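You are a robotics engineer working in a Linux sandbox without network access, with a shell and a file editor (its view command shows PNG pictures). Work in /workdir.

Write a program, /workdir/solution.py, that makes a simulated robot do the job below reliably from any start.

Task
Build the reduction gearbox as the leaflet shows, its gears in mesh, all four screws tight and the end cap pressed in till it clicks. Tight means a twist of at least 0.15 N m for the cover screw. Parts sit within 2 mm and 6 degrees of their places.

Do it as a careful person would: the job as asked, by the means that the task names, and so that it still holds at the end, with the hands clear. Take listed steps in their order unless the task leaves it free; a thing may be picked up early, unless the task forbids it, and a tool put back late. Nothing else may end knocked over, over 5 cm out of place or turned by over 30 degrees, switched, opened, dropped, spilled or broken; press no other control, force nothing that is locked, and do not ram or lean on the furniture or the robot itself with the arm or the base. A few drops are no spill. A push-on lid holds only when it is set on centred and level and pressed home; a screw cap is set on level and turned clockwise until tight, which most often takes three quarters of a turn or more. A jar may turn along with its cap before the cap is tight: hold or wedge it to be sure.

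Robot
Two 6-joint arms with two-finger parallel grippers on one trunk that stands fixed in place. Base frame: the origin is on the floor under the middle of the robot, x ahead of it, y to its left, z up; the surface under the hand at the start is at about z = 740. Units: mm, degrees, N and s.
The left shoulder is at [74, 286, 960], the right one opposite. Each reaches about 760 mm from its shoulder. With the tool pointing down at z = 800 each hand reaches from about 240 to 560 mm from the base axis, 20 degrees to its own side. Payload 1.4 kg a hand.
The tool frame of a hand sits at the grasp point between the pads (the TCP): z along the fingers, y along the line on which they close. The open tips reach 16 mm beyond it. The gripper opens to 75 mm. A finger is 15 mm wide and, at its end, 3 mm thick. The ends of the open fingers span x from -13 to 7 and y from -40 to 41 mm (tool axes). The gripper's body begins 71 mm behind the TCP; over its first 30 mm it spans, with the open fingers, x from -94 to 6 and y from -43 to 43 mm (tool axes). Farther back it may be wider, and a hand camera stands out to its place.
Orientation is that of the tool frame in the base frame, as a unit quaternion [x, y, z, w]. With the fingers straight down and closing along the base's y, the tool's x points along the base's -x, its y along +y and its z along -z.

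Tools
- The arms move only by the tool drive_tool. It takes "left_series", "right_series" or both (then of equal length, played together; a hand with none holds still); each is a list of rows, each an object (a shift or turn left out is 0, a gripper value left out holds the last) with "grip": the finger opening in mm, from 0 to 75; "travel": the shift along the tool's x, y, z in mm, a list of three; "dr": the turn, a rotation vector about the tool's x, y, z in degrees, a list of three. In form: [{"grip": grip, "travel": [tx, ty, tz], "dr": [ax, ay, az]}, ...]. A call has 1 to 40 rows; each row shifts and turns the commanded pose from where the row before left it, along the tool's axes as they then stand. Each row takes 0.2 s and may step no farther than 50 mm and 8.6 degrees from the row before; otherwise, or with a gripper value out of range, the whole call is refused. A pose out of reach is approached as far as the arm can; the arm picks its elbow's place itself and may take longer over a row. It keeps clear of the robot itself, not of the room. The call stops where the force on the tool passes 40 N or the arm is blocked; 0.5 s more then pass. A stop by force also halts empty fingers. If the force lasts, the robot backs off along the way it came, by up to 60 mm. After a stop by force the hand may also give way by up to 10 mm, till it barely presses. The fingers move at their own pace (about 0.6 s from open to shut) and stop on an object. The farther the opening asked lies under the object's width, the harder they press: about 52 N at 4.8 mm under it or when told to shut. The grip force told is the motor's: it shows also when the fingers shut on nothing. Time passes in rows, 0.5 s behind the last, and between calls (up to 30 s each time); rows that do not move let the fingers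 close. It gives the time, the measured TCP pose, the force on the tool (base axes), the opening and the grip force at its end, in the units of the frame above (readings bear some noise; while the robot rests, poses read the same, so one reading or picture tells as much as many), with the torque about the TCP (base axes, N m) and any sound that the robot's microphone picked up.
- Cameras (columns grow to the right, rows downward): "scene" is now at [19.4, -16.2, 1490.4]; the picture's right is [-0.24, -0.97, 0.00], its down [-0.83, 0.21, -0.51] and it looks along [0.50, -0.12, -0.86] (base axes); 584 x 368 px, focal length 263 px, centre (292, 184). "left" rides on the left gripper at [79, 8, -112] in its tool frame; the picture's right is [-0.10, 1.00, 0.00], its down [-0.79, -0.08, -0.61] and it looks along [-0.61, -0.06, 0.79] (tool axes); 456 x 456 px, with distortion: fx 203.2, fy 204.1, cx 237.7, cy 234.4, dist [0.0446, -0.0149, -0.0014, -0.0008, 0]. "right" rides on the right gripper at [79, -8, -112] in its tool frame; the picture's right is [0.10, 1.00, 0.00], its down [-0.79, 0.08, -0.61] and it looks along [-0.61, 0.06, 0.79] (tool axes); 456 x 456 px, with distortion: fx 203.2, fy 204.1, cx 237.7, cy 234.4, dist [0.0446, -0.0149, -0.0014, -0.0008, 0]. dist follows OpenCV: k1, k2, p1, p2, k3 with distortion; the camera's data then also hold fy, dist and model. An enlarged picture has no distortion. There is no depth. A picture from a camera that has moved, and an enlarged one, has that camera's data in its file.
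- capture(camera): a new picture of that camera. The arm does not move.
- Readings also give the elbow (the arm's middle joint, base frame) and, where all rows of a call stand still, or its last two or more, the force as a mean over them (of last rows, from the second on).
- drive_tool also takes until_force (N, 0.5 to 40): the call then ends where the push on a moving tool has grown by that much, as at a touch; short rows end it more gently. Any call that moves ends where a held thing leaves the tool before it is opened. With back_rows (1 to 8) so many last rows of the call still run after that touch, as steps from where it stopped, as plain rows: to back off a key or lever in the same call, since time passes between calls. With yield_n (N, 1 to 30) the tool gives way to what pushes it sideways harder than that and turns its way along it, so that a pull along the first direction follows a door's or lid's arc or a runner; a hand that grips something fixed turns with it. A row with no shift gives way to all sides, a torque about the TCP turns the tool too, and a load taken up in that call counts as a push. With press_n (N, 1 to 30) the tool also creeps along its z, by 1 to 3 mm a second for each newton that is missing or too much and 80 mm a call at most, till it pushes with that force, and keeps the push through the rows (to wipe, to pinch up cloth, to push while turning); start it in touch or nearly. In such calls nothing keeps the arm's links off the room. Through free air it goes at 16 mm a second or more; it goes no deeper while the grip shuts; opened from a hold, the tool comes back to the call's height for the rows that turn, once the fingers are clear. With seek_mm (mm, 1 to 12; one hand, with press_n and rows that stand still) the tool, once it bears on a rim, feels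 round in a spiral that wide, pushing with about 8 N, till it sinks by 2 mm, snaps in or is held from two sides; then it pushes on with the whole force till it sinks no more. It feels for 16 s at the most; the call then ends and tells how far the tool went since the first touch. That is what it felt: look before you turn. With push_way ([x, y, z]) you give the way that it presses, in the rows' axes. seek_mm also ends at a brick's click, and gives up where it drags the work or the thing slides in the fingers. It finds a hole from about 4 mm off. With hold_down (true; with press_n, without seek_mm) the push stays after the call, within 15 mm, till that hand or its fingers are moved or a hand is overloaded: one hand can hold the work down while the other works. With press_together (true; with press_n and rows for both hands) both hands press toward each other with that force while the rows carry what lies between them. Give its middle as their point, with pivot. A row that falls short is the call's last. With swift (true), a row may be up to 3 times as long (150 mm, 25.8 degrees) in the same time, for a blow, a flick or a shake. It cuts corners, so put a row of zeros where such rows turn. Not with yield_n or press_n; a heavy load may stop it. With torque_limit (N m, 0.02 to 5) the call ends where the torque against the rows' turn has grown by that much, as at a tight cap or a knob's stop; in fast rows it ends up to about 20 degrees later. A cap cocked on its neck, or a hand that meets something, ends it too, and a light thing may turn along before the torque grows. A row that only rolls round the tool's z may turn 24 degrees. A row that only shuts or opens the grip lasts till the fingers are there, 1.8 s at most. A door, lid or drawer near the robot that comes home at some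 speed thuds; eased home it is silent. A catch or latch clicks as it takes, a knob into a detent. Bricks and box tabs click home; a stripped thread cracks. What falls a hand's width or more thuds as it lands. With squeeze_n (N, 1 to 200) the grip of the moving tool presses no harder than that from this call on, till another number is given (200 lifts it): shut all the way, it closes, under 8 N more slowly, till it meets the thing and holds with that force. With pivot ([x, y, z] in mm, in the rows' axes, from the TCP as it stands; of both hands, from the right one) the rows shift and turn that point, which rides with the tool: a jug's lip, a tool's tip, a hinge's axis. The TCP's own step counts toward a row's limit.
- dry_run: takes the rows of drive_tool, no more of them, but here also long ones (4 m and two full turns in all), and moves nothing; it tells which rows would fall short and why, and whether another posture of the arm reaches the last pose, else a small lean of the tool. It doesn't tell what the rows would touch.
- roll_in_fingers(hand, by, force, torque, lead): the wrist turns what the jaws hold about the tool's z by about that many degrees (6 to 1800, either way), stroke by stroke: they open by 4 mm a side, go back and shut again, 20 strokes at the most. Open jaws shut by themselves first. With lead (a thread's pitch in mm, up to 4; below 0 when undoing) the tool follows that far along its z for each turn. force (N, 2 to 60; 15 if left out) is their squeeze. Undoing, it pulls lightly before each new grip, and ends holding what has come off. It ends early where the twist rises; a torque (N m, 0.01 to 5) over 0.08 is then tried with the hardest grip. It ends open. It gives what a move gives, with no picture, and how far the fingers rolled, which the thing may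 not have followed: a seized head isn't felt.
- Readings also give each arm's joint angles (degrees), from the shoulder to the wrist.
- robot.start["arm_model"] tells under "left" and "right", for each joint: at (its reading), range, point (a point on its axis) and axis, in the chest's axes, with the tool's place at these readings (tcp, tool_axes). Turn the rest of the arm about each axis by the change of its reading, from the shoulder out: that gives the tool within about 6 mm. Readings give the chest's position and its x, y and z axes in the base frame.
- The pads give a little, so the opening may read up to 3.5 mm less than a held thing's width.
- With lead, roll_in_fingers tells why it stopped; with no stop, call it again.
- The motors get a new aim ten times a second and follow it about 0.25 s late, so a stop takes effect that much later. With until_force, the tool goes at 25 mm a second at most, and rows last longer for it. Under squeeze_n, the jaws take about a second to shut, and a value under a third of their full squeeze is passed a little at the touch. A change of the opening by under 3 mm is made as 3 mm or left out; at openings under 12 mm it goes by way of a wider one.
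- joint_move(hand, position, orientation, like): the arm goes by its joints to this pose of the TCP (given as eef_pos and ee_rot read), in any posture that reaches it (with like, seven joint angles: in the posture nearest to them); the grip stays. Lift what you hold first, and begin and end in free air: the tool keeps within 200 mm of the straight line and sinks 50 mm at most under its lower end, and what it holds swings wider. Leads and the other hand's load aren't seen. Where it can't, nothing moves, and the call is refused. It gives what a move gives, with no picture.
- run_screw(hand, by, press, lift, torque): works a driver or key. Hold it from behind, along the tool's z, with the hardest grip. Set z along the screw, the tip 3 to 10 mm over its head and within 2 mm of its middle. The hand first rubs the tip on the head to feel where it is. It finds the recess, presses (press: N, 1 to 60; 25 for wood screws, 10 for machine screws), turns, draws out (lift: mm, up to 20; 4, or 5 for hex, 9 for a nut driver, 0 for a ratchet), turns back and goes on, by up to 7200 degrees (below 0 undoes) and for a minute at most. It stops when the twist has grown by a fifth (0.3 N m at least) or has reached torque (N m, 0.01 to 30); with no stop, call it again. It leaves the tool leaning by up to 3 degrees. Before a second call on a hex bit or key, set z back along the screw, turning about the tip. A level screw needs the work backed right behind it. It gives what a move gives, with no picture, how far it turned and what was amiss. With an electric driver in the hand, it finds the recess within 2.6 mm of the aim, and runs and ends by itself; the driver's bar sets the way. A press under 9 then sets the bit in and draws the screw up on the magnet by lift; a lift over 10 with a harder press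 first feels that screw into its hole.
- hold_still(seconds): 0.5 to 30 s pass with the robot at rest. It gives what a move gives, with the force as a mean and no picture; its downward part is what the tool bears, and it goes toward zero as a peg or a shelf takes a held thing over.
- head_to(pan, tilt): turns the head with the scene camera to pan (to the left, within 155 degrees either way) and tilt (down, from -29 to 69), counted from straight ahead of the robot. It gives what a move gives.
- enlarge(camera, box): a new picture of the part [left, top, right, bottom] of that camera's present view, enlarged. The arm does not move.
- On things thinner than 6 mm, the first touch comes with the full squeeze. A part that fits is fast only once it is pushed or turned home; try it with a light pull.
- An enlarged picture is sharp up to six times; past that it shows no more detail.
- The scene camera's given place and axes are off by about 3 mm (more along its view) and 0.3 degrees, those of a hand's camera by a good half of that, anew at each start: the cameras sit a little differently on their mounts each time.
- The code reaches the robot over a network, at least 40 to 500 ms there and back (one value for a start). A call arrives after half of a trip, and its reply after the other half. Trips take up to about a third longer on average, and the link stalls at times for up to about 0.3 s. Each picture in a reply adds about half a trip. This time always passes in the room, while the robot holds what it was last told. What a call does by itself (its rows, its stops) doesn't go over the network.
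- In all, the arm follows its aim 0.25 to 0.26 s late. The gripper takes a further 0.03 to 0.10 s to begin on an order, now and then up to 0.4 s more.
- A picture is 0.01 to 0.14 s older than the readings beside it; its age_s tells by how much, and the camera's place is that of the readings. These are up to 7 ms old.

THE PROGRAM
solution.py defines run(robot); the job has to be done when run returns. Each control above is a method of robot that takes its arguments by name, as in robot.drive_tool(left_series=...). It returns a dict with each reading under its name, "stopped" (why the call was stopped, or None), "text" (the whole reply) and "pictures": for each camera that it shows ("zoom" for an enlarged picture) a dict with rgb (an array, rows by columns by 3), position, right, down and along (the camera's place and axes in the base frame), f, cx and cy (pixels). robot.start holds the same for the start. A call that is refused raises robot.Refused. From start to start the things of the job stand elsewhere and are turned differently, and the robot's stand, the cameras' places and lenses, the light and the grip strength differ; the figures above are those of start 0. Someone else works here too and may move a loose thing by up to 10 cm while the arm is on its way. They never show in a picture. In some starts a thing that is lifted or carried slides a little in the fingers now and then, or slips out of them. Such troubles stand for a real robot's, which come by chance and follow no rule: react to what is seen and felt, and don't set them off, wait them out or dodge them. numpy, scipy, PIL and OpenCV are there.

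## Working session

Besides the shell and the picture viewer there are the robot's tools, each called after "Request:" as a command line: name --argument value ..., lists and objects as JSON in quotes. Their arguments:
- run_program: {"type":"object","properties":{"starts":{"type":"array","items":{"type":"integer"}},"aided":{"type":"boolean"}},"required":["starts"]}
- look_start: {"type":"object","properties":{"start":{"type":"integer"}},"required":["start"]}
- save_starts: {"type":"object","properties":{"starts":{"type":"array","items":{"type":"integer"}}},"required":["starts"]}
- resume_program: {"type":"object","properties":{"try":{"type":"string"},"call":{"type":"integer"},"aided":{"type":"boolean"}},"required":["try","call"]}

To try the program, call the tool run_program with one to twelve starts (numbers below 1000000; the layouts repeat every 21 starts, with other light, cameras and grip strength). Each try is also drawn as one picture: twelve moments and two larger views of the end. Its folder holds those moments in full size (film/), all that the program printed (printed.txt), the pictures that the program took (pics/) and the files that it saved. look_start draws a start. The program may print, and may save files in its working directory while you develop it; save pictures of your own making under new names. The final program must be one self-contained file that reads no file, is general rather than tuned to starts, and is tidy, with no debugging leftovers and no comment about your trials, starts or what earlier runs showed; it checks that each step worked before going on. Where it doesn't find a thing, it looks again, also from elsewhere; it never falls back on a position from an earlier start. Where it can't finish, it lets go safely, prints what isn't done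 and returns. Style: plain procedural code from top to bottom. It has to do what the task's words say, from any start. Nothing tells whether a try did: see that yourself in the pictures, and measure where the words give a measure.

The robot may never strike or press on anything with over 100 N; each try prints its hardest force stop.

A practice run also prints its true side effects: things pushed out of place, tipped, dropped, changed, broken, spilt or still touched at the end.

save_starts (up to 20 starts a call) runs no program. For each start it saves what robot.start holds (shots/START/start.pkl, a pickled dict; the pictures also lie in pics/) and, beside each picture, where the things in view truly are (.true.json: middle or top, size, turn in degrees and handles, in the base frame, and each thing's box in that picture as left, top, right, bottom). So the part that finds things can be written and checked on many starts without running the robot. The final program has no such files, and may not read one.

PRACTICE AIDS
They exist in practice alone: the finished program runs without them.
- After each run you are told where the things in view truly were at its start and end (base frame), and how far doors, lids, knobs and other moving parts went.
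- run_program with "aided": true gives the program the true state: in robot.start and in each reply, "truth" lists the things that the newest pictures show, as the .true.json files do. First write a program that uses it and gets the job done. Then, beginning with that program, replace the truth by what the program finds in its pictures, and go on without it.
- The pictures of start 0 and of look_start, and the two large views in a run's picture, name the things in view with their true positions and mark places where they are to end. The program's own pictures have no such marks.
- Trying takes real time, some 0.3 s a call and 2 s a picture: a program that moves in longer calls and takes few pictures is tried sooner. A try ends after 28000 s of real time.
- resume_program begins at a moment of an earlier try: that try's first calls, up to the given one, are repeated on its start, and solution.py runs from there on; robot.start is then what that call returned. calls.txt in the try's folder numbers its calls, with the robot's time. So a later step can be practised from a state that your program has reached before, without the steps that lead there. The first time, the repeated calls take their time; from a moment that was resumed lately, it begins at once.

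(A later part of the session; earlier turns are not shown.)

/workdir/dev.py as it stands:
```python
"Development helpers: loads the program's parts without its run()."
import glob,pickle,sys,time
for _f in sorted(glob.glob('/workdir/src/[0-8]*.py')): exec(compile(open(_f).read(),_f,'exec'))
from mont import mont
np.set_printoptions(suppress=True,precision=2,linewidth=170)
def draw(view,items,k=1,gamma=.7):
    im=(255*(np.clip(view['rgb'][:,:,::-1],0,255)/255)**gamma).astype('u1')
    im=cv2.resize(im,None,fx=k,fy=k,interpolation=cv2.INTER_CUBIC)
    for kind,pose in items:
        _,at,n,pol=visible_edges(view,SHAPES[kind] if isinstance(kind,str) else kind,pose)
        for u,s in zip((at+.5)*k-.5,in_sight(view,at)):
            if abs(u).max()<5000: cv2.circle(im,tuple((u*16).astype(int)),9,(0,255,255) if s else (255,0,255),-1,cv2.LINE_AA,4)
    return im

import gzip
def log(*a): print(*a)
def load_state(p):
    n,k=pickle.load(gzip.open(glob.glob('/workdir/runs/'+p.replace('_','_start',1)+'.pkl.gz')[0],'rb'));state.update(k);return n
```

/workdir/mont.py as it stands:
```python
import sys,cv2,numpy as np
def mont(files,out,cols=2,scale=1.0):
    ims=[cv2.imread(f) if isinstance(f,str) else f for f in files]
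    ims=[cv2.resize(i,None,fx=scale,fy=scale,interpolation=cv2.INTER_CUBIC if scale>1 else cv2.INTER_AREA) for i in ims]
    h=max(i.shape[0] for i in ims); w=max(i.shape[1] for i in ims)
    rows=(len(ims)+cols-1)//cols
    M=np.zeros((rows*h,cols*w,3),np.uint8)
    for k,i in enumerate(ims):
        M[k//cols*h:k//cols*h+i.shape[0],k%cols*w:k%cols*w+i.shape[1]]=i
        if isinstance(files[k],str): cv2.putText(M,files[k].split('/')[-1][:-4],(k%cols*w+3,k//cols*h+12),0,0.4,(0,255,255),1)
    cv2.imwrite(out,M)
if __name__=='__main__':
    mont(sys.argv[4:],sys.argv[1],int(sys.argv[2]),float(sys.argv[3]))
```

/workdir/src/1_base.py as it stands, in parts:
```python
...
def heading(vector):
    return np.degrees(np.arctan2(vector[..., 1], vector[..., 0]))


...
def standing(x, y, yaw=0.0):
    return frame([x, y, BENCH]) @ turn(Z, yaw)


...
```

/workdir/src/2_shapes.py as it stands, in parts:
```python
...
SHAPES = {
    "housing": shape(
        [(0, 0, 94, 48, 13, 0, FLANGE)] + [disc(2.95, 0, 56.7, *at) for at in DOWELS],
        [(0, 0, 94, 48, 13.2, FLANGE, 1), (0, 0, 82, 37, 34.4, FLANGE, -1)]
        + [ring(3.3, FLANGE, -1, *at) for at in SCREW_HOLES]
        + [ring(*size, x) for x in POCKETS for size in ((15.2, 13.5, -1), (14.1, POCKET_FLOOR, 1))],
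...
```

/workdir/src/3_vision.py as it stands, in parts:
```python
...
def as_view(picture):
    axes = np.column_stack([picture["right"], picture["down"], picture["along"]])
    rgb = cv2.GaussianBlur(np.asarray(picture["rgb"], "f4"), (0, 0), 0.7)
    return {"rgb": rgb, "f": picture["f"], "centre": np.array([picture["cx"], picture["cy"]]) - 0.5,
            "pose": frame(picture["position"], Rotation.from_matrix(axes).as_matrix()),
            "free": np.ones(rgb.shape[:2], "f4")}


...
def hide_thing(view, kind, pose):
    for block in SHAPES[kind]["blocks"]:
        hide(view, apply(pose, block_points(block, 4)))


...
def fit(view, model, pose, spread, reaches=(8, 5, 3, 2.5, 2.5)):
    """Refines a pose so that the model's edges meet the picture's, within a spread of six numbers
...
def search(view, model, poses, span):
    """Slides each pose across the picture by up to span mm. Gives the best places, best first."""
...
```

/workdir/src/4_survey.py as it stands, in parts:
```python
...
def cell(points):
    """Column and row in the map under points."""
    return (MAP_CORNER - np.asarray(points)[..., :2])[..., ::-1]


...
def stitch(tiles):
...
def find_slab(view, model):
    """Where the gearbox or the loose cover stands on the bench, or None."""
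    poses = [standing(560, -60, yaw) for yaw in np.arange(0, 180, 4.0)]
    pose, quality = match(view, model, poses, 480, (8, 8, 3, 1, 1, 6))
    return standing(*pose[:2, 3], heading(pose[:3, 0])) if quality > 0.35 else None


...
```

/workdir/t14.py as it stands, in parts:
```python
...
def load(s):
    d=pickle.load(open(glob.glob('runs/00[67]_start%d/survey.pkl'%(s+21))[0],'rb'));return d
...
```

```bash
cd /workdir; awk '/STEP 7/,0' runs/030_start42/log.txt | cut -c1-220 | head -150
```

```text
[276 400s] ==== STEP 7 cover
[278 406s]    look s gearbox q 0.83 [-0.2  1.1  0.   0.2  0.   0.2]
[278 406s]  plan cover [ 614. -388.  740.] lean 0 right cost 2.65 final w 42 gap 6 tilts 35 35 0.1s
[278 406s]  PICK cover right
[280 412s]    look r cover q 0.85 [-5.1 -6.5  0.7 -0.4  0.8  0.2]
[282 414s]    look r cover q 0.77 [-0.5 -0.4 -0.6  0.3 -0.  -0.3]
[284 415s]    look r cover q 0.75 [ 0.4  0.3 -0.7  0.2 -0.1  0.2]
[286 417s]    look r cover q 0.75 [ 0.6 -2.2  1.6 -0.4  0.1  0.1]
[289 421s]   picked 41.5 51.7 [ 0.1  0.  -0.2 -0.  -0.1  0.3]
[291 427s]    look r cover q 0.84 [ 0.5  0.1 -0.   0.2 -0.1 -0.4]
[292 427s]    look s cover q 0.87 [-1.  -0.7  1.1 -0.1 -0.1  0.1]
[294 429s]    look s cover q 0.87 [-0.4 -0.5  1.4 -0.  -0.1  0. ]
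[294 429s]   aligned 50 [ 0.7   0.24 49.65] lean 0.2
[295 429s]    look s cover q 0.87 [-0.4 -0.4  1.4  0.  -0.1 -0. ]
[297 432s]    look s cover q 0.83 [ 1.8  1.2 -1.8  0.1  0.1  0.1]
[299 434s]    look s cover q 0.84 [ 1.  -0.2 -0.2 -0.1 -0.1 -0.1]
[301 435s]    look s cover q 0.85 [-0.1 -0.3  0.5 -0.1 -0.1 -0.1]
[303 436s]    look s cover q 0.88 [-0.4 -0.4 -0.3 -0.1 -0.1  0.1]
[303 436s]   aligned 12 [-0.92 -0.34 10.27] lean 0.1
[304 438s]   sink 4 ok [-0.44 -0.56  5.29] lean 0.1 [-2.6, -0.7, -4.8]
[305 440s]   sink -1 ok [-0.44 -0.51  0.7 ] lean 0.2 [-0.2, -0.5, -0.8]
[308 443s]    look r cover q 0.74 [-0.2 -0.6 -0.  -0.3 -0.   0.1]
[308 443s]   INSPECT cover [ 0.22  0.65 49.92] lean 0.3
[308 443s] ==== STEP 8 bearing
[308 443s]  plan bearing [361. 101. 740.] lean 0 right cost 0.67 final w 28 gap 6 tilts 10 10 0.2s
[308 443s]  PICK bearing right
[310 448s]    look r bearing q 0.76 [-0.5  2.3  1.9 -0.1 -0.2  0. ]
[312 449s]    look r bearing q 0.77 [-0.1 -0.6  0.1 -0.1 -0.2  0. ]
[314 451s]   picked 26.5 51.9 [-0.6 -1.2 -0.5  0.3 -0.1 -0. ]
[316 454s]    look r bearing q 0.89 [ 1.5  0.6  0.3  1.6  0.4 -0. ]
[317 454s]    look r gearbox q 0.78 [ 1.  -0.6  1.  -0.4 -0.4  0.1]
[318 454s]    look r gearbox q 0.78 [ 0.1 -0.4  1.1 -0.4 -0.3 -0. ]
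[320 458s]    look r gearbox q 0.76 [ 0.5  0.4  0.7 -0.4 -0.3 -0. ]
[320 458s]   aligned 48 [ 0.96  1.74 48.9 ] lean 0.5
[321 458s]    look r gearbox q 0.76 [ 0.1 -0.2  0.6 -0.3 -0.3 -0.1]
[323 461s]    look r gearbox q 0.73 [ 0.6 -0.9  0.9 -0.4 -0.2 -0. ]
[325 463s]    look r gearbox q 0.77 [-1.2 -0.9  0.5 -0.4 -0.3 -0.1]
[327 465s]    look r gearbox q 0.76 [-0.2 -0.3  0.5 -0.4 -0.3 -0. ]
[329 467s]    look r gearbox q 0.73 [ 0.2 -0.4  1.3 -0.5 -0.3 -0. ]
[329 467s]   aligned 37 [-1.1  -1.01 35.03] lean 0.1
[330 470s]   sink 27 ok [-0.19  1.43 28.99] lean 0.1 [-2.7, -0.9, 1.6]
[331 472s]   sink 17 ok [ 0.97 -0.68 16.67] lean 0.5 [0.8, 0.8, -0.7]
[332 473s]   sink 9 ok [-0.14  0.52  9.62] lean 0.3 [-3.0, -0.9, 0.3]
[335 475s]    look r gearbox q 0.76 [ 2.1  0.1  1.3 -0.5 -0.1  0.2]
[336 475s]    look r bearing q 0.83 [  0.5  -0.3 -12.3  -0.3  -0.3  -0. ]
[336 475s]   INSPECT bearing [-45.02  -0.34  53.36] lean 0.4
[338 479s]    look r gearbox q 0.81 [-1.4 -0.7  0.4 -0.5 -0.3 -0.2]
[340 481s]    look r gearbox q 0.78 [-0.2 -0.8  0.9 -0.5 -0.2  0. ]
[342 484s]    look r gearbox q 0.74 [ 0.1 -0.1  0.3 -0.4 -0.  -0.1]
[343 486s]    strain [-0. -0. -7.  0.  0.  0.] at [ 474.7 -103.4  827.6] aim-here [ 0.2 -0.  -7.5] 0.2 F [0.4, -0.3, 0.5] open 18.7
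[347 490s]    look r gearbox q 0.82 [ 0.8 -0.4  0.9 -0.5 -0.2  0. ]
[348 490s]    look r bearing q 0.75 [ 2.2 -1.1 -3.8  0.  -1.  -0. ]
[348 490s]   INSPECT bearing [-45.38  -0.54  53.18] lean 1.0
[348 490s] TROUBLE the bearing isn't home < ['require', 'install', 'persist', 'run', 'run']
[355 496s]  SURVEY 15s yaw 99.9 hou[396 -71] bea[683 153] bea[463 191] bea[ 510 -112] cap[ 388 -247] scr[ 598 -551]L78 scr[ 503 -381]L79 scr[ 385 -428]L78 scr[ 472 -309]L78
[355 496s]  plan bearing [ 510. -112.  740.] lean 0 right cost 0.40 final w 28 gap 6 tilts 10 10 0.2s
[355 496s]  PICK bearing right
[357 519s]    look r bearing q 0.17 None
[357 519s] TROUBLE the bearing isn't where it was < ['require', 'pick', 'fetch', 'install', 'persist', 'run']
[364 524s]  SURVEY 13s yaw 99.9 hou[396 -71] bea[463 191] bea[683 153] cap[ 388 -247] scr[ 598 -551]L78 scr[ 503 -382]L78 scr[ 472 -309]L78 scr[ 385 -427]L78
[364 524s]  SCAN bearing
[375 568s]  scanned [array([503., -81., 740.]), array([463., 191., 740.]), array([683., 153., 740.])]
[375 568s]  plan bearing [503. -81. 740.] lean 0 right cost 0.49 final w 28 gap 6 tilts 10 10 0.2s
[375 568s]  PICK bearing right
[377 572s]    look r bearing q 0.47 [-5.3  0.7 -2.3 -0.3  0.1  0. ]
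[378 574s] STOP stopped in row 2 (right hand): the force on the tool passed its limit at 55 N (the reading
[378 574s] TROUBLE stopped in row 2 (right hand): the force on the tool passed its limit at 55 N (the readings are from after the stop); the commanded pose is now the measured one < ['require', 'move', 'pick', 'fetch', '
[385 579s]  SURVEY 14s yaw 100.0 hou[396 -71] bea[463 191] bea[683 153] bea[ 510 -112] cap[ 388 -247] scr[ 598 -551]L78 scr[ 503 -381]L78 scr[ 385 -427]L78 scr[ 472 -309]L79
[385 579s]  plan bearing [ 510. -112.  740.] lean 0 right cost 0.43 final w 28 gap 6 tilts 10 10 0.2s
[385 579s]  PICK bearing right
[387 601s]    look r bearing q 0.16 None
[387 601s] TROUBLE the bearing isn't where it was < ['require', 'pick', 'fetch', 'install', 'persist', 'run']
[394 607s]  SURVEY 13s yaw 99.9 hou[396 -71] bea[463 191] bea[683 153] cap[ 388 -247] scr[ 598 -551]L78 scr[ 503 -381]L78 scr[ 385 -428]L78 scr[ 472 -309]L79
[394 607s]  SCAN bearing
[405 650s]  scanned [array([504., -81., 740.]), array([463., 191., 740.]), array([683., 153., 740.])]
[405 650s]  plan bearing [504. -81. 740.] lean 0 right cost 0.55 final w 28 gap 6 tilts 10 10 0.2s
[405 650s]  PICK bearing right
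[406 653s] STOP stopped in row 8 (right hand): the force on the tool passed its limit at 53 N (the reading
[406 653s] TROUBLE stopped in row 8 (right hand): the force on the tool passed its limit at 53 N (the readings are from after the stop); the commanded pose is now the measured one < ['require', 'move', 'travel', 'pick', 
[413 658s]  SURVEY 14s yaw 99.8 hou[396 -70] bea[463 191] bea[683 153] bea[ 510 -112] cap[ 388 -247] scr[ 598 -551]L78 scr[ 503 -382]L79 scr[ 385 -428]L78 scr[ 472 -309]L78
[413 658s]  plan bearing [ 510. -112.  740.] lean 0 right cost 0.43 final w 28 gap 6 tilts 10 10 0.2s
[413 658s]  PICK bearing right
[415 680s]    look r bearing q 0.16 None
[415 680s] TROUBLE the bearing isn't where it was < ['require', 'pick', 'fetch', 'install', 'persist', 'run']
[416 686s] END built 7 troubles 7
```

```bash
cd /workdir; cat t14.py | head -30; cat build.py; time python layouts.py 14 18 0 7 2>&1 | tail
```

```text
from dev import *
def load(s):
    d=pickle.load(open(glob.glob('runs/00[67]_start%d/survey.pkl'%(s+21))[0],'rb'));return d
def mosaic(views):
    g=np.stack(np.meshgrid(np.arange(900,200,-1.),np.arange(700,-700,-1.),[BENCH],indexing='ij'),-1)[:,:,0]
    out=np.zeros(g.shape,'f4');best=np.zeros(g.shape[:2])
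    for v in views:
        at=pixels(v,g);m=np.minimum(at,np.array(v['rgb'].shape[1::-1])-1-at).min(-1);k=m>best
        out[k]=sample(v['rgb'],at)[k];best[k]=m[k]
    return out
if __name__=='__main__':
    ims=[]
    for s in map(int,sys.argv[1:]):
        d=load(s);ims.append(mosaic([as_view(t) for t in d['tiles']])[:,:,::-1].astype('u1'))
    mont(ims,'v/a.png',2,.68)
"python build.py [extra files]: joins src/*.py (and practice-only files) into solution.py"
import glob,sys
parts=sorted(glob.glob('/workdir/src/[0-9]*.py'))+sys.argv[1:]
open('/workdir/solution.py','w').write(''.join(open(f).read() for f in parts))
14 17.8s MISS cover [655.0, -59.0, 749.0] err 2.4
18 22.0s MISS cover [611.0, -375.0, 749.0] err 3.5
0 20.9s err 2.5
7 18.9s MISS screw [506.0, -535.0, 745.0] err 2.7
real	1m20.725s
user	1m20.175s
sys	0m1.292s
```

```bash
cd /workdir; awk '/STEP 7/,0' runs/030_start49/log.txt | cut -c1-200 | grep -v "look . gearbox\|stroke \[" | head -150
```

```text
[215 357s] ==== STEP 7 cover
[217 366s]  plan cover [ 552. -383.  740.] lean 0 right cost 0.92 final w 42 gap 6 tilts 10 10 0.1s
[217 366s]  PICK cover right
[219 372s]    look r cover q 0.71 [-4.5  1.2 -1.5  0.6  1.2  0. ]
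[221 374s]    look r cover q 0.76 [ 0.  -0.2  1.1 -0.1 -0.2 -0.1]
[223 377s]   picked 41.6 52.7 [-1.   0.2 -2.   0.1 -0.1 -0.1]
[225 384s]    look r cover q 0.81 [ 1.2 -0.2 -0.2  0.3  0.1  0.1]
[226 384s]    look s cover q 0.93 [-2.4 -2.2  1.4  0.1 -0.4  0.1]
[228 386s]    look s cover q 0.94 [-3.  -2.3  1.7  0.1 -0.4  0.3]
[228 386s]   aligned 50 [-0.86  0.51 50.95] lean 0.2
[229 386s]    look s cover q 0.94 [-3.  -2.2  1.6  0.1 -0.4  0.3]
[231 389s]    look s cover q 0.94 [-3.6 -2.6 -0.8 -0.  -0.3  0.3]
[233 391s]    look s cover q 0.92 [-3.4 -2.5 -1.  -0.  -0.3  0.3]
[235 393s]    look s cover q 0.93 [-3.5 -2.7 -1.6 -0.  -0.4  0.3]
[235 393s]   aligned 12 [-0.39  0.46 11.54] lean 0.2
[236 395s]   sink 4 BLOCKED [-0.19  0.82  9.15] lean 0.0 [-2.1, -0.4, 2.2]
[238 396s]    look r cover q 0.86 [-1.  -0.1 -2.9 -0.   0.2  0. ]
[239 396s]    look s cover q 0.92 [-2.2 -1.7  1.3  0.1 -0.4  0.1]
[241 399s]    look s cover q 0.96 [-1.6 -1.9  1.2 -0.  -0.4  0.1]
[243 401s]    look s cover q 0.96 [-0.3 -1.1  1.5  0.1 -0.3 -0.1]
[245 402s]    look s cover q 0.97 [-0.2 -1.5  1.4  0.1 -0.4 -0.1]
[247 404s]    look s cover q 0.95 [-0.2 -1.5  1.3  0.  -0.3 -0.1]
[247 404s]   aligned 12 [-0.27 -0.3  11.93] lean 0.2
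[248 406s]   sink 4 ok [ 0.43 -1.23  4.14] lean 0.2 [1.1, 0.5, -3.7]
[249 408s]   sink -1 BLOCKED [ 1.09 -1.    2.35] lean 0.3 [-5.9, -2.9, 1.6]
[251 409s]    look r cover q 0.85 [0.  0.  0.  0.1 0.2 0. ]
[252 409s]    look s cover q 0.91 [-0.2 -1.4  0.2  0.1 -0.3  0. ]
[254 411s]    look s cover q 0.90 [ 0.  -1.2  0.   0.  -0.2  0. ]
[256 413s]    look s cover q 0.91 [-0.4 -1.1 -0.2  0.1 -0.3  0.1]
[258 415s]    look s cover q 0.90 [-0.2 -1.3  0.3 -0.  -0.3 -0. ]
[258 415s]   aligned 12 [ 0.11 -0.2  12.17] lean 0.2
[259 417s]   sink 4 BLOCKED [ 0.53 -1.54  6.38] lean 0.3 [0.1, 1.2, -3.3]
[261 418s]    look r cover q 0.87 [-0.1  0.  -0.1 -0.1  0.  -0. ]
[262 418s]    look s cover q 0.91 [-0.5 -1.1 -0.1  0.2 -0.2  0.2]
[264 421s]    look s cover q 0.94 [-2.  -2.4  1.4  0.1 -0.5  0.1]
[266 423s]    look s cover q 0.95 [-2.2 -2.3  1.4 -0.1 -0.4  0.3]
[266 423s]   aligned 12 [-0.65  0.35 12.57] lean 0.0
[267 425s]   sink 4 BLOCKED [-0.1   0.28  9.37] lean 0.2 [5.1, 3.2, 4.1]
[269 426s]    look r cover q 0.82 [-0.  -0.1  0.  -0.   0.2  0. ]
[270 426s]    look s cover q 0.94 [-1.2 -1.6  1.3  0.1 -0.5  0.1]
[272 429s]    look s cover q 0.96 [-0.3 -1.3  1.6 -0.  -0.4 -0.1]
[274 431s]    look s cover q 0.96 [-0.1 -1.3  1.6  0.  -0.3 -0. ]
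[276 433s]    look s cover q 0.96 [-0.2 -1.2  1.5 -0.  -0.4 -0.1]
[276 433s]   aligned 12 [-0.11 -0.05 12.19] lean 0.3
[277 435s]   sink 4 ok [-0.71 -0.18  4.49] lean 0.3 [1.3, 0.4, -4.0]
[278 436s]   sink -1 BLOCKED [ 0.9  -0.07  2.5 ] lean 0.0 [-3.3, -2.0, 1.0]
[280 438s]    look r cover q 0.85 [-0.1  0.   0.1  0.1  0.3 -0. ]
[281 438s]    look s cover q 0.89 [-0.4 -0.9 -1.   0.4 -0.   0.2]
[283 440s]    look s cover q 0.95 [-0.4 -1.2  1.2  0.  -0.3 -0. ]
[285 442s]    look s cover q 0.93 [-0.6 -1.2  0.9  0.  -0.3  0. ]
[285 442s]   aligned 12 [-0.33 -0.56 12.35] lean 0.2
[286 444s]   sink 4 ok [-0.17 -2.05  4.27] lean 0.6 [0.5, 0.0, -2.6]
[287 446s]   sink -1 BLOCKED [ 1.35 -1.87  2.37] lean 0.5 [-3.4, -0.5, 2.8]
[289 447s]    look r cover q 0.84 [-0.1  0.  -0.   0.1  0.3 -0. ]
[290 447s]    look s cover q 0.88 [-1.8 -2.3  0.6  0.1 -0.3  0.3]
[292 450s]    look s cover q 0.92 [ 0.2 -1.5  0.2 -0.1 -0.3  0. ]
[294 452s]    look s cover q 0.94 [ 0.1 -0.9  0.3 -0.  -0.3 -0. ]
[296 453s]    look s cover q 0.92 [-0.  -1.3  0.  -0.  -0.2  0. ]
[298 455s]    look s cover q 0.92 [-0.5 -1.3  0.5 -0.  -0.2  0.1]
[298 455s]   aligned 12 [-1.15  0.98 13.62] lean 0.2
[299 458s]   sink 4 BLOCKED [-0.41  0.29  8.73] lean 0.3 [3.7, 2.5, 2.4]
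[301 459s]    look r cover q 0.87 [-0.1 -0.  -0.1 -0.2  0.4 -0. ]
[302 459s]    look s cover q 0.92 [-1.5 -1.4  1.   0.1 -0.4  0.3]
[304 461s]    look s cover q 0.96 [-2.3 -2.1  1.4 -0.1 -0.4  0.3]
[306 463s]    look s cover q 0.96 [-2.9 -2.3  1.2 -0.1 -0.4  0.3]
[308 465s]    look s cover q 0.97 [-2.8 -2.3  1.3 -0.  -0.3  0.2]
[308 465s]   aligned 12 [ 0.1  -0.59 11.4 ] lean 0.2
[309 467s]   sink 4 BLOCKED [ 0.21 -0.36  9.51] lean 0.1 [3.6, 3.5, 4.3]
[311 468s]    look r cover q 0.83 [ 0.  0.  0.  0.  0. -0.]
[311 468s] TROUBLE the cover doesn't go in < ['insert', 'install', 'persist', 'run', 'run']
[311 468s]  SET DOWN [ 545. -298.  740.] lean 0
[313 478s]    look r cover q 0.80 [ 0.  -0.2 -0.1 -0.6 -0.   0.2]
[324 489s]  SURVEY 12s yaw 103.3 hou[473 -77] cov[ 553 -301] bea[465 261] bea[325 232] bea[337 -89] cap[ 658 -189] scr[ 458 -429]L77 scr[ 426 -351]L79 scr[ 442 -308]L76
[325 489s]  plan cover [ 553. -301.  740.] lean 0 right cost 1.22 final w 42 gap 6 tilts 10 10 0.2s
[325 489s]  PICK cover right
[327 510s]    look r cover q 0.77 [ 5.2  4.8 -2.  -0.3  0.3  0.4]
[329 512s]    look r cover q 0.74 [ 1.3 -1.2  1.3  0.8  0.2  0.1]
[331 514s]    look r cover q 0.71 [-0.3 -0.2 -0.7 -0.4 -0.3  0.1]
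[333 518s]   picked 41.6 52.9 [-0.4 -0.1 -0.7  0.6  0.1 -0.1]
[335 521s]    look r cover q 0.72 [-0.1  0.3  0.4 -0.3 -0.1 -0.2]
[336 521s]    look s cover q 0.95 [ 2.9  1.4  1.3  0.1 -0.   0.1]
[338 523s]    look s cover q 0.94 [ 3.5  0.9  2.  -0.1 -0.1  0.1]
[338 523s]   aligned 50 [ 0.18 -1.81 52.28] lean 0.2
[339 523s]    look s cover q 0.93 [ 3.5  0.9  2.1 -0.1 -0.1  0. ]
[341 526s]    look s cover q 0.95 [ 2.8  0.7  1.8  0.  -0.  -0.1]
[343 528s]    look s cover q 0.95 [ 1.2  0.5  1.6  0.   0.  -0.1]
[345 530s]    look s cover q 0.92 [-0.3 -1.1 -0.6 -0.4  0.  -0.2]
[347 532s]    look s cover q 0.93 [-0.4 -1.3 -0.9 -0.4  0.  -0.1]
[347 532s]   aligned 12 [-0.91 -0.22 11.1 ] lean 0.1
[348 534s]   sink 4 ok [-0.06 -0.04  5.5 ] lean 0.2 [0.5, -1.3, -3.3]
[349 536s]   sink -1 ok [0.07 0.   0.31] lean 0.1 [0.9, 0.2, 1.6]
[352 539s]    look r cover q 0.76 [-1.4  0.  -0.5  0.   0.3 -0.1]
[352 539s]   INSPECT cover [-0.97  1.42 49.69] lean 0.4
[352 539s] ==== STEP 8 bearing
[352 539s]  plan bearing [337. -89. 740.] lean 0 right cost 0.40 final w 28 gap 6 tilts 10 10 0.2s
[352 539s]  PICK bearing right
[354 545s]    look r bearing q 0.73 [ 0.3  0.8 -2.   0.1  0.  -0. ]
[356 547s]    look r bearing q 0.73 [ 0.5 -0.4  0.2  0.   0.  -0. ]
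[358 550s]   picked 26.8 52.3 [ 0.9 -1.   0.6 -0.   0.1 -0.4]
[360 552s]    look r bearing q 0.78 [ 0.2 -0.9  1.2 -0.3  0.2  0. ]
[362 552s]   aligned 48 [ 0.9  -0.99 48.31] lean 0.7
[365 557s]   aligned 37 [-0.24  0.46 37.22] lean 0.5
[366 560s]   sink 27 ok [ 0.71  0.86 27.63] lean 0.3 [-0.4, 0.1, 0.2]
[367 562s]   sink 17 ok [ 0.51  0.25 16.27] lean 0.4 [1.1, -0.7, 0.7]
[368 564s]   sink 9 ok [ 0.23  1.12 10.47] lean 0.2 [-3.6, -1.5, 3.4]
[372 566s]    look r bearing q 0.73 [  0.1  -0.6 -12.9  -0.1  -0.3  -0. ]
[372 566s]   INSPECT bearing [-44.62  -0.51  53.2 ] lean 0.6
[379 578s]    strain [-0. -0. -7.  0.  0.  0.] at [ 483.9 -122.   828.2] aim-here [ 0.  -0.3 -7.9] -0.0 F [0.1, 0.0, 0.6] open 18.6
[384 583s]    look r bearing q 0.82 [ 0.1  1.4 -3.8 -0.2  0.6 -0. ]
[384 583s]   INSPECT bearing [-44.22  -0.36  53.22] lean 0.6
[384 583s] ==== STEP 9 bearing
[384 583s]  plan bearing [465. 261. 740.] lean 0 left cost 0.93 final w 28 gap 6 tilts 28 28 0.2s
[384 583s]  PICK bearing left
[387 595s]    look l bearing q 0.80 [-2.7  1.8 -2.   0.2 -0.2  0. ]
[389 597s]    look l bearing q 0.90 [ 0.1 -0.5 -0.3  0.3  0.4 -0. ]
[391 599s]    look l bearing q 0.90 [-0.  -1.4  0.3  0.2  0.  -0. ]
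[393 600s]    look l bearing q 0.88 [-0.1  0.   0.1 -0.  -0.   0. ]
[395 603s]   picked 26.6 53.1 [ 1.   0.2  0.4  0.2  0.4 -0.2]
[397 607s]    look l bearing q 0.98 [-0.3  0.1 -0.  -0.3  0.1  0. ]
[401 612s]   aligned 40 [-0.36 -0.31 37.48] lean 0.4
[410 622s]   aligned 16 [-1.18  0.24 13.45] lean 0.3
[411 624s]   sink 9 BLOCKED [ 1.12  0.26 12.05] lean 0.2 [1.2, 0.5, 0.1]
[413 625s]    look l bearing q 0.95 [ 0.2 -0.  -0.1 -0.  -0.  -0. ]
[422 635s]   aligned 16 [-0.98  0.13 13.87] lean 0.3
[423 638s]   sink 9 ok [ 0.55  1.18 10.9 ] lean 0.3 [2.0, -1.2, 0.3]
[427 640s]    look l bearing q 0.47 [ -1.5  -1.2 -11.3   1.9  -2.1   0. ]
[427 640s]   INSPECT bearing [ 0.84  0.44 56.87] lean 3.4
[434 652s]    strain [-0. -0. -7.  0.  0.  0.] at [471.3 -73.2 828.3] aim-here [-0.1  0.1 -6.9] 0.0 F [0.3, 0.0, 1.4] open 18.6
[439 657s]    look l bearing q 0.76 [ 1.6 -1.  -3.8 -0.9 -1.8  0. ]
[439 657s]   INSPECT bearing [-1.86 -0.74 53.25] lean 2.0
[439 657s] ==== STEP 10 bearing
[439 657s]  plan bearing [325. 232. 740.] lean 0 left cost 0.86 final w 28 gap 6 tilts 20 20 0.3s
[439 657s]  PICK bearing left
[441 664s]    look l bearing q 0.82 [-0.6  0.4 -3.9  0.2  0.3  0. ]
[443 666s]    look l bearing q 0.84 [-2.2  0.   2.4  0.4  0.  -0. ]
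[445 667s]    look l bearing q 0.78 [ 0.   0.   0.3  0.1  0.  -0. ]
[447 670s]   picked 26.4 52.6 [-0.4 -0.4 -1.4  0.1 -0.2  0.1]
[449 674s]    look l bearing q 0.94 [-0.5 -0.2  0.1  0.1 -0.1  0. ]
[451 674s]   aligned 48 [ 0.69 -1.29 45.9 ] lean 0.5
[460 686s]   aligned 37 [ 0.66  0.5  35.26] lean 0.3
[461 690s]   sink 27 BLOCKED [ 1.1   0.28 30.16] lean 0.3 [-3.2, 1.2, -0.2]
[463 691s]    look l bearing q 0.94 [ 1.2 -0.4 -0.9 -0.1 -0.6  0. ]
[472 702s]   aligned 37 [ 1.27 -0.07 36.93] lean 0.2
[473 705s]   sink 27 ok [ 0.51 -0.47 27.1 ] lean 0.2 [3.1, -1.8, -0.3]
[474 707s]   sink 17 ok [ 0.59 -0.4  18.36] lean 0.1 [-2.7, 1.3, -0.3]
[475 709s]   sink 9 ok [0.51 0.37 8.59] lean 0.2 [0.5, -0.7, 1.0]
[479 711s]    look l bearing q 0.93 [ -0.9  -0.2 -10.4   0.3   1.3   0. ]
[479 711s]   INSPECT bearing [45.4   0.16 54.47] lean 1.2
[486 724s]    strain [-0. -0. -7.  0.  0.  0.] at [461.9 -32.  827.4] aim-here [-0.1 -0.  -6.8] 0.1 F [-0.4, -0.8, 0.6] open 18.4
[491 729s]    look l bearing q 0.94 [-0.4 -0.9 -2.1  0.3  1.6  0. ]
```

```bash
cd /workdir; awk '/STEP 11/,0' runs/030_start49/log.txt | cut -c1-230 | grep -v "look . gearbox" | awk '!/stroke \[/ || (c++%4==0)' | head -170
```

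```text
[491 729s] ==== STEP 11 screw
[491 729s]  plan screw [ 453. -313.  743.] lean 76 right cost 1.99 final w 13 gap 6 tilts 34 -42 0.7s
[491 729s]  PICK screw right
[494 743s]    look r screw q 0.90 [ 2.2  2.8 -0.6 -0.1  0.7 -0. ]
[496 745s]    look r screw q 0.94 [-0.5  0.1 -0.3  0.1  0.6 -0. ]
[498 748s]   picked 11.6 53.3 [ 1.   0.1  0.  -0.1  0.1 -0.1]
[500 753s]    look r screw q 0.32 None
[501 753s]    look r screw q 0.81 [ 0.3  0.1  4.1  0.  -3.6  0. ]
[505 759s]   aligned 34 [-1.72 -1.19 34.09] lean 0.4
[508 763s]   aligned 19 [-0.07  0.46 20.  ] lean 0.3
[509 766s]   sink 12 ok [-0.42 -0.2  12.37] lean 0.1 [1.3, -1.5, 2.2]
[510 768s]   sink 8 BLOCKED [ 0.    0.01 11.94] lean 0.5 [0.1, -2.8, 5.7]
[512 769s]    look r screw q 0.15 None
[513 769s]    look r screw q 0.14 None
[513 769s] TROUBLE the part doesn't sit in the fingers as it should < ['look_in_hand', 'insert', 'install', 'persist', 'run', 'run']
[513 769s]  SET DOWN [ 450. -261.  743.] lean 76
[515 777s]    look r screw q 0.39 None
[516 777s]    look r screw q 1.00 [ 3.9 -1.1 -4.  -2.  -9.1 -0.1]
[527 788s]  SURVEY 21s yaw 97.2 hou[467 -84] cap[ 658 -189] scr[ 439 -260]L76 scr[ 458 -429]L77 scr[ 426 -351]L79
[527 788s]  SCAN screw
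[533 823s]  scanned [array([ 451., -261.,  743.]), array([ 418., -342.,  743.]), array([ 470., -427.,  743.]), array([ 507., -556.,  743.])]
[533 823s]  plan screw [ 451. -261.  743.] lean 76 right cost 2.83 final w 13 gap 6 tilts 34 -42 2.8s
[533 823s]  PICK screw right
[535 832s]    look r screw q 0.89 [ 1.8  2.3 -0.2  0.   0.7 -0. ]
[537 833s]    look r screw q 0.91 [ 0.3 -0.1  0.2 -0.1  0.5  0. ]
[539 835s]    look r screw q 0.91 [ 0.1 -1.   0.  -0.2  0.1  0. ]
[541 837s]    look r screw q 0.90 [-0.4 -0.9  0.1 -0.2  0.1 -0. ]
[543 840s]   picked 11.6 53.1 [-0.1 -0.5  0.2  0.1  0.2 -0.2]
[545 845s]    look r screw q 0.88 [-0.1  0.4  0.6 -0.6  1.   0. ]
[549 850s]   aligned 34 [-0.43 -0.73 33.11] lean 0.4
[554 858s]   aligned 19 [ 0.22  0.8  16.91] lean 0.2
[555 861s]   sink 12 ok [-0.24 -0.25 12.82] lean 0.3 [2.4, 0.0, -0.3]
[556 863s]   sink 8 ok [ 0.42 -0.57  8.4 ] lean 0.2 [0.0, -0.7, 0.8]
[560 865s]    look r screw q 0.87 [-0.9  0.1  0.9 -0.4  0.7  0. ]
[560 865s]   INSPECT screw [-80.51 -35.43  49.62] lean 0.5
[560 865s]   strokes right tilt 15 range 200
[563 873s]    look r screw q 0.81 [ 0.3  0.2 -0.7 -0.7 -1.2  0. ]
[563 873s]   INSPECT screw [-80.2  -35.26  48.88] lean 1.0
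[566 878s]    look r screw q 0.74 [-0.2 -0.3  0.  -0.   0.  -0. ]
[568 884s]    stroke [ 0.   0.9 -0.1] z 823.4 10.4 0.04
[570 887s]    look r screw q 0.72 [-0.1 -0.6 -0.   0.   0.  -0. ]
[575 898s]    look r screw q 0.76 [ 0.1 -0.6 -0.   0.  -0.   0. ]
[578 905s]    look r screw q 0.85 [-0.2  0.  -0.1  0.   0.   0. ]
[583 914s]    look r screw q 0.77 [-0.2  0.1 -0.1  0.   0.  -0. ]
[584 918s]    stroke [-0.5  0.1 -0.2] z 820.4 11.6 0.01
[586 922s]    look r screw q 0.71 [ 0.2  0.5 -0.1  0.  -0.  -0. ]
[589 929s]    look r screw q 0.76 [-0.2  0.9 -0.1  0.   0.  -0. ]
[594 939s]    look r screw q 0.75 [ 0.  -0.7 -0.  -0.   0.1  0. ]
[598 948s]    look r screw q 0.74 [ 0.  -0.  -0.1  0.  -0.  -0. ]
[599 952s]    stroke [0.1 0.5 0.1] z 817.4 11.8 0.02
[601 955s]    look r screw q 0.84 [ 0.  -0.2 -0.1  0.   0.  -0. ]
[604 962s]    look r screw q 0.79 [-0.2  0.9 -0.1  0.   0.  -0. ]
[608 971s]    look r screw q 0.86 [ 0.1 -0.4 -0.   0.   0.1  0. ]
[609 974s] STOP stopped in row 4 (right hand): the torque grew by the amount asked; the commanded pose is 
[611 975s]    look r screw q 0.78 [-0.  -0.1 -0.   0.   0.  -0. ]
[613 980s] STOP stopped in row 9 (right hand): the torque grew by the amount asked; the commanded pose is 
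[613 980s]    stroke [-7.9  1.3  2. ] z 816.1 10.4 -0.08
[617 984s]    look r screw q 0.97 [-0.2 -0.5 -0.3 -1.2 -0.2  0. ]
[617 984s]   INSPECT screw [-80.18 -35.5   40.63] lean 1.2
[617 984s] ==== STEP 12 screw
[617 984s]  plan screw [ 418. -342.  743.] lean 79 right cost 2.15 final w 13 gap 6 tilts -16 63 2.6s
[617 984s]  PICK screw right
[619 993s]    look r screw q 0.70 [ 0.7 -2.9 -2.2 -0.2 -0.7  0. ]
[621 995s]    look r screw q 0.61 [ 0.5 -0.8  0.8 -0.1 -0.  -0. ]
[623 998s]   picked 11.6 53.2 [ 0.8  0.2  1.   0.  -0.   0.1]
[625 1003s]    look r screw q 0.00 None
[626 1003s]    look r screw q 0.00 None
[626 1003s] TROUBLE the part doesn't sit in the fingers as it should < ['look_in_hand', 'insert', 'install', 'persist', 'run', 'run']
[626 1003s]  SET DOWN [ 383. -245.  744.] lean 79
[628 1009s]    look r screw q 0.47 None
[629 1009s]    look r screw q 0.49 None
[629 1009s] TROUBLE the part doesn't sit in the fingers as it should < ['look_in_hand', 'set_down', 'put_away', 'free_hands', 'persist', 'run']
[640 1021s]  SURVEY 14s yaw 97.2 hou[466 -84] cap[ 658 -189] scr[ 458 -429]L77 scr[ 396 -244]L78
[640 1021s]  SCAN screw
[646 1050s]  scanned [array([ 384., -244.,  744.]), array([ 470., -427.,  743.]), array([ 507., -556.,  742.])]
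[646 1050s]  plan screw [ 384. -244.  744.] lean 78 right cost 2.11 final w 13 gap 6 tilts -15 63 2.7s
[646 1050s]  PICK screw right
[648 1059s]    look r screw q 0.70 [ 0.5 -1.8 -2.7 -0.1 -0.3 -0. ]
[650 1061s]    look r screw q 0.62 [ 2.3  1.   0.2 -0.1  0.2 -0. ]
[652 1064s]   picked 11.6 52.8 [ 0.6  0.3  0.1  0.2 -0.  -0. ]
[654 1068s]    look r screw q 0.00 None
[655 1068s]    look r screw q 0.00 None
[655 1068s] TROUBLE the part doesn't sit in the fingers as it should < ['look_in_hand', 'insert', 'install', 'persist', 'run', 'run']
[655 1068s]  SET DOWN [ 383. -245.  743.] lean 78
[657 1075s]    look r screw q 0.53 None
[658 1075s]    look r screw q 0.61 [  0.2   0.3   0.4   0.1 -13.6   0. ]
[669 1086s]  SURVEY 17s yaw 97.2 hou[466 -84] cap[ 658 -189] scr[ 458 -429]L77 scr[ 391 -247]L79
[669 1086s]  SCAN screw
[675 1117s]  scanned [array([ 379., -246.,  743.]), array([ 470., -427.,  743.]), array([ 507., -555.,  742.])]
[675 1117s]  plan screw [ 379. -246.  743.] lean 79 right cost 2.13 final w 13 gap 6 tilts -16 63 1.9s
[675 1117s]  PICK screw right
[677 1124s]    look r screw q 0.68 [ 0.2 -1.7 -3.  -0.1  0.1  0. ]
[679 1126s]    look r screw q 0.59 [ 2.1  1.6  0.3 -0.  -0.6  0. ]
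[681 1129s]   picked 11.6 52.6 [ 0.8  0.6  0.2  0.3  0.5 -0. ]
[683 1134s]    look r screw q 0.00 None
[684 1134s]    look r screw q 0.00 None
[684 1134s] TROUBLE the part doesn't sit in the fingers as it should < ['look_in_hand', 'insert', 'install', 'persist', 'run', 'run']
[684 1134s]  SET DOWN [ 383. -245.  743.] lean 79
[686 1141s]    look r screw q 0.52 None
[687 1141s]    look r screw q 0.59 [  0.2   0.3   0.4  -1.  -14.   -0.1]
[698 1153s]  SURVEY 15s yaw 97.3 hou[467 -84] cap[ 658 -189] scr[ 458 -429]L77 scr[ 390 -240]L78
[698 1153s]  SCAN screw
[704 1183s]  scanned [array([ 379., -240.,  743.]), array([ 470., -427.,  743.]), array([ 506., -556.,  743.])]
[704 1183s]  plan screw [ 379. -240.  743.] lean 78 right cost 2.31 final w 13 gap 6 tilts -15 63 3.2s
[704 1183s]  PICK screw right
[706 1192s]    look r screw q 0.71 [ 0.2 -1.4 -3.1 -0.  -0.   0. ]
[708 1194s]    look r screw q 0.58 [ 2.4 -0.5  0.8 -0.1 -0.3 -0. ]
[710 1198s]   picked 11.6 53.3 [ 0.9 -0.2  0.3 -0.1  0.1  0.2]
[712 1202s]    look r screw q 0.00 None
[713 1202s]    look r screw q 0.00 None
[713 1202s] TROUBLE the part doesn't sit in the fingers as it should < ['look_in_hand', 'insert', 'install', 'persist', 'run', 'run']
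[713 1202s]  SET DOWN [ 383. -245.  743.] lean 78
[715 1209s]    look r screw q 0.57 [-3.1 -0.4 -0.4 -0.7  1.6 -0. ]
[726 1219s]  SURVEY 14s yaw 97.2 hou[466 -84] cap[ 658 -189] scr[ 458 -429]L77 scr[ 396 -243]L78
[726 1219s]  SCAN screw
[732 1248s]  scanned [array([ 385., -243.,  743.]), array([ 470., -427.,  743.]), array([ 507., -556.,  743.])]
[732 1248s]  plan screw [ 385. -243.  743.] lean 78 right cost 2.42 final w 13 gap 6 tilts -15 63 2.7s
[732 1248s]  PICK screw right
[734 1257s]    look r screw q 0.74 [ 0.2 -1.8 -2.9  0.  -0.3  0. ]
[736 1258s]    look r screw q 0.59 [ 2.7 -0.1  0.5  0.1 -0.1  0. ]
[738 1260s]    look r screw q 0.62 [ 0.3 -0.   0.3 -0.1 -0.2 -0. ]
[740 1263s]   picked 11.8 52.9 [ 0.  -1.4 -0.3 -0.   0.3 -0. ]
[742 1268s]    look r screw q 0.00 None
[743 1268s]    look r screw q 0.00 None
[743 1268s] TROUBLE the part doesn't sit in the fingers as it should < ['look_in_hand', 'insert', 'install', 'persist', 'run', 'run']
[743 1268s]  SET DOWN [ 383. -245.  743.] lean 78
[745 1276s]    look r screw q 0.48 None
[746 1276s]    look r screw q 0.58 [  7.6  -0.6   1.    1.4 -10.6   0.1]
[757 1287s]  SURVEY 18s yaw 97.2 hou[467 -84] cap[ 658 -189] scr[ 458 -429]L77 scr[ 393 -245]L79
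[757 1287s]  SCAN screw
[763 1320s]  scanned [array([ 381., -244.,  743.]), array([ 470., -427.,  743.]), array([ 507., -556.,  742.])]
[763 1320s]  plan screw [ 381. -244.  743.] lean 79 right cost 3.10 final w 13 gap 6 tilts -16 63 2.7s
[763 1320s]  plan screw [ 470. -427.  743.] lean 77 right cost 4.99 stage [ 448. -333.  743.] lean 77 w 13 gap 6 tilts -16 -16 2.7s
[763 1320s]  plan screw [ 507. -556.  742.] lean 76 left cost inf final w 13 gap 6 tilts -76 0 0.6s
[763 1320s]  PICK screw right
[765 1332s]    look r screw q 0.65 [ 0.4 -1.8 -2.9 -1.2 -0.2 -0. ]
[767 1334s]    look r screw q 0.60 [ 2.1  1.2  0.4  0.  -0.6  0. ]
[769 1335s]    look r screw q 0.56 [ 0.1 -0.1  0.5 -0.1 -0.5 -0. ]
[771 1337s]    look r screw q 0.58 [-0.3 -0.   0.1  0.3 -0.1  0. ]
[773 1340s]   picked 11.8 53.3 [-0.  -0.1 -1.2 -0.   0.1 -0.1]
[775 1344s]    look r screw q 0.00 None
[776 1344s]    look r screw q 0.00 None
[776 1344s] TROUBLE the part doesn't sit in the fingers as it should < ['look_in_hand', 'insert', 'install', 'persist', 'run', 'run']
[776 1344s]  SET DOWN [ 383. -245.  744.] lean 79
[778 1351s]    look r screw q 0.58 [-2.7 -0.2 -0.6 -0.4  1.6  0. ]
[783 1362s] END built 11 troubles 9
```

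```bash
cd /workdir; python show.py 030_49 500 501 512 513 515 516 545 621 625 626 628 654 c4
```

```text
(no output)
```

View /workdir/v/a.png

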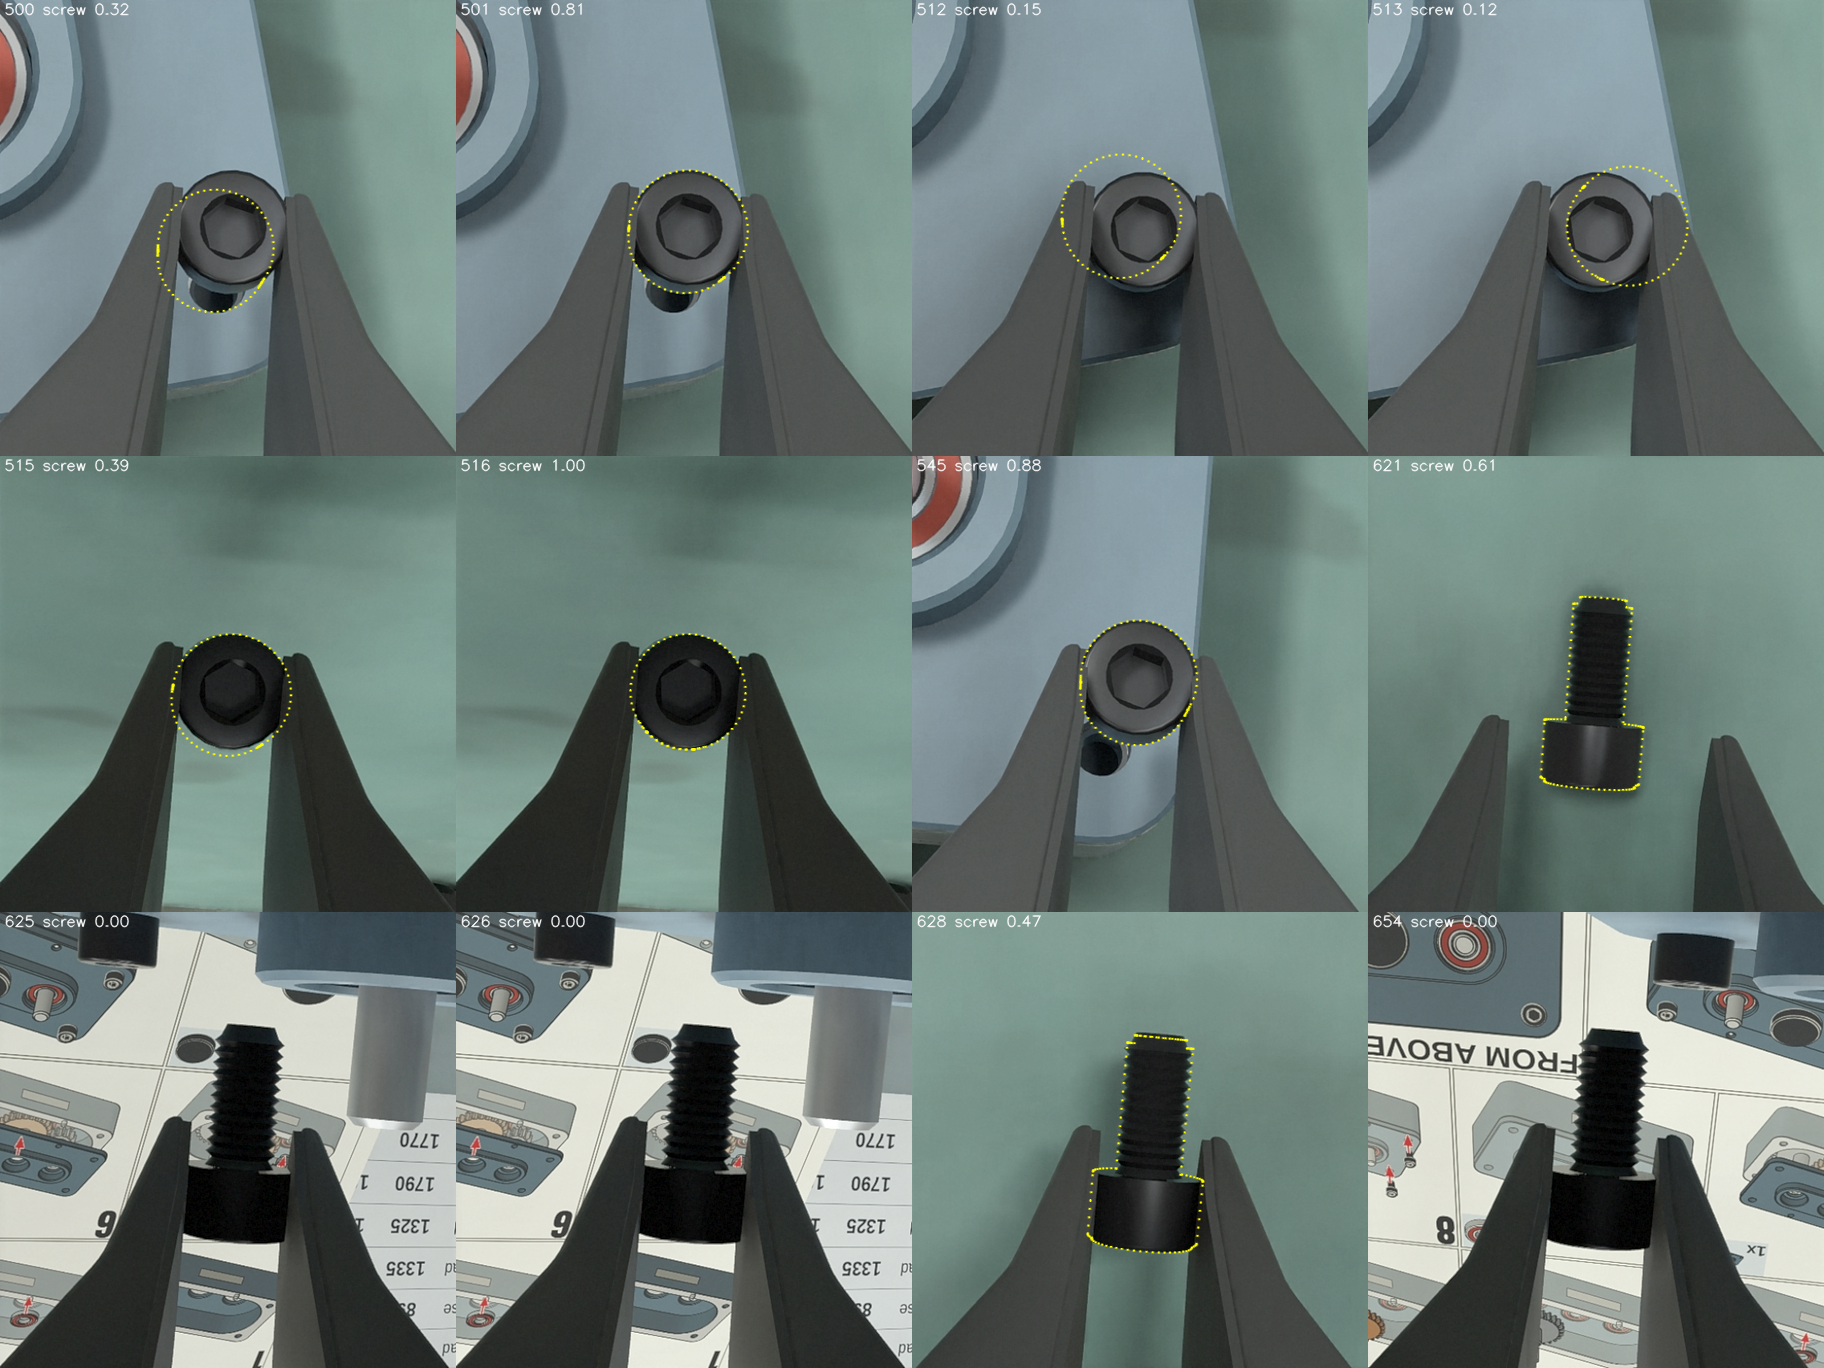

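```bash
cd /workdir; cat > t25.py <<'E'
from dev import *
from t14 import load
ims=[]
for s in map(int,sys.argv[1:]):
    d=load(s);tiles=[as_view(p) for p in d['tiles']];view=stitch(tiles)
    H=find_slab(view,SHAPES['housing']);hide_thing(view,'housing',H)
    tr=[t for t in d['truth'] if 'cover' in t['name'] and 'screw' not in t['name']][0]
    model=SHAPES['cover'];poses = [standing(560, -60, yaw) for yaw in np.arange(0, 180, 4.0)]
    t=time.time();c=search(view,model,poses,480)[:6];t=time.time()-t
    fs=[fit(view,model,p,(8,8,3,1,1,6)) for p in c]
    print(s,tr['centre'],tr.get('turn'),'%.1fs'%t,[(p[:2,3].round().tolist(),round(float(heading(p[:3,0]))),round(q,2)) for p,q in fs])
    p=max(fs,key=lambda r:r[1])[0]
    im=draw(view,[('cover',p)],1);u,v=cell(tr['centre']).astype(int);ims.append(cv2.resize(im[max(v-130,0):v+130,u-130:u+130],(520,520)))
mont(ims,'v/a.png',4,1)
E
python t25.py 14 18 0 7
```

```text
14 [655.0, -59.0, 749.0] None 4.5s [([396.0, 102.0], 92, 0.0), ([374.0, 90.0], 88, 0.0), ([396.0, 102.0], 96, 0.0), ([400.0, 104.0], 84, 0.0), ([376.0, 92.0], 100, 0.0), ([396.0, 84.0], 80, 0.0)]
18 [611.0, -375.0, 749.0] None 4.4s [([373.0, -46.0], 128, 0.0), ([371.0, -46.0], 124, 0.0), ([365.0, -46.0], 120, 0.0), ([357.0, -44.0], 132, 0.0), ([359.0, -42.0], 136, 0.0), ([371.0, -40.0], 112, 0.0)]
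0 [607.0, -382.0, 749.0] None 5.1s [([503.0, -54.0], 88, 0.0), ([608.0, -376.0], 105, 0.72), ([457.0, -54.0], 92, 0.0), ([459.0, -54.0], 96, 0.0), ([457.0, -62.0], 84, 0.0), ([495.0, -54.0], 80, 0.0)]
7 [554.0, -372.0, 749.0] None 5.1s [([513.0, -165.0], 76, 0.0), ([467.0, -145.0], 80, 0.0), ([553.0, -370.0], 103, 0.89), ([467.0, -151.0], 72, 0.0), ([471.0, -145.0], 84, 0.0), ([481.0, -153.0], 60, 0.0)]
```

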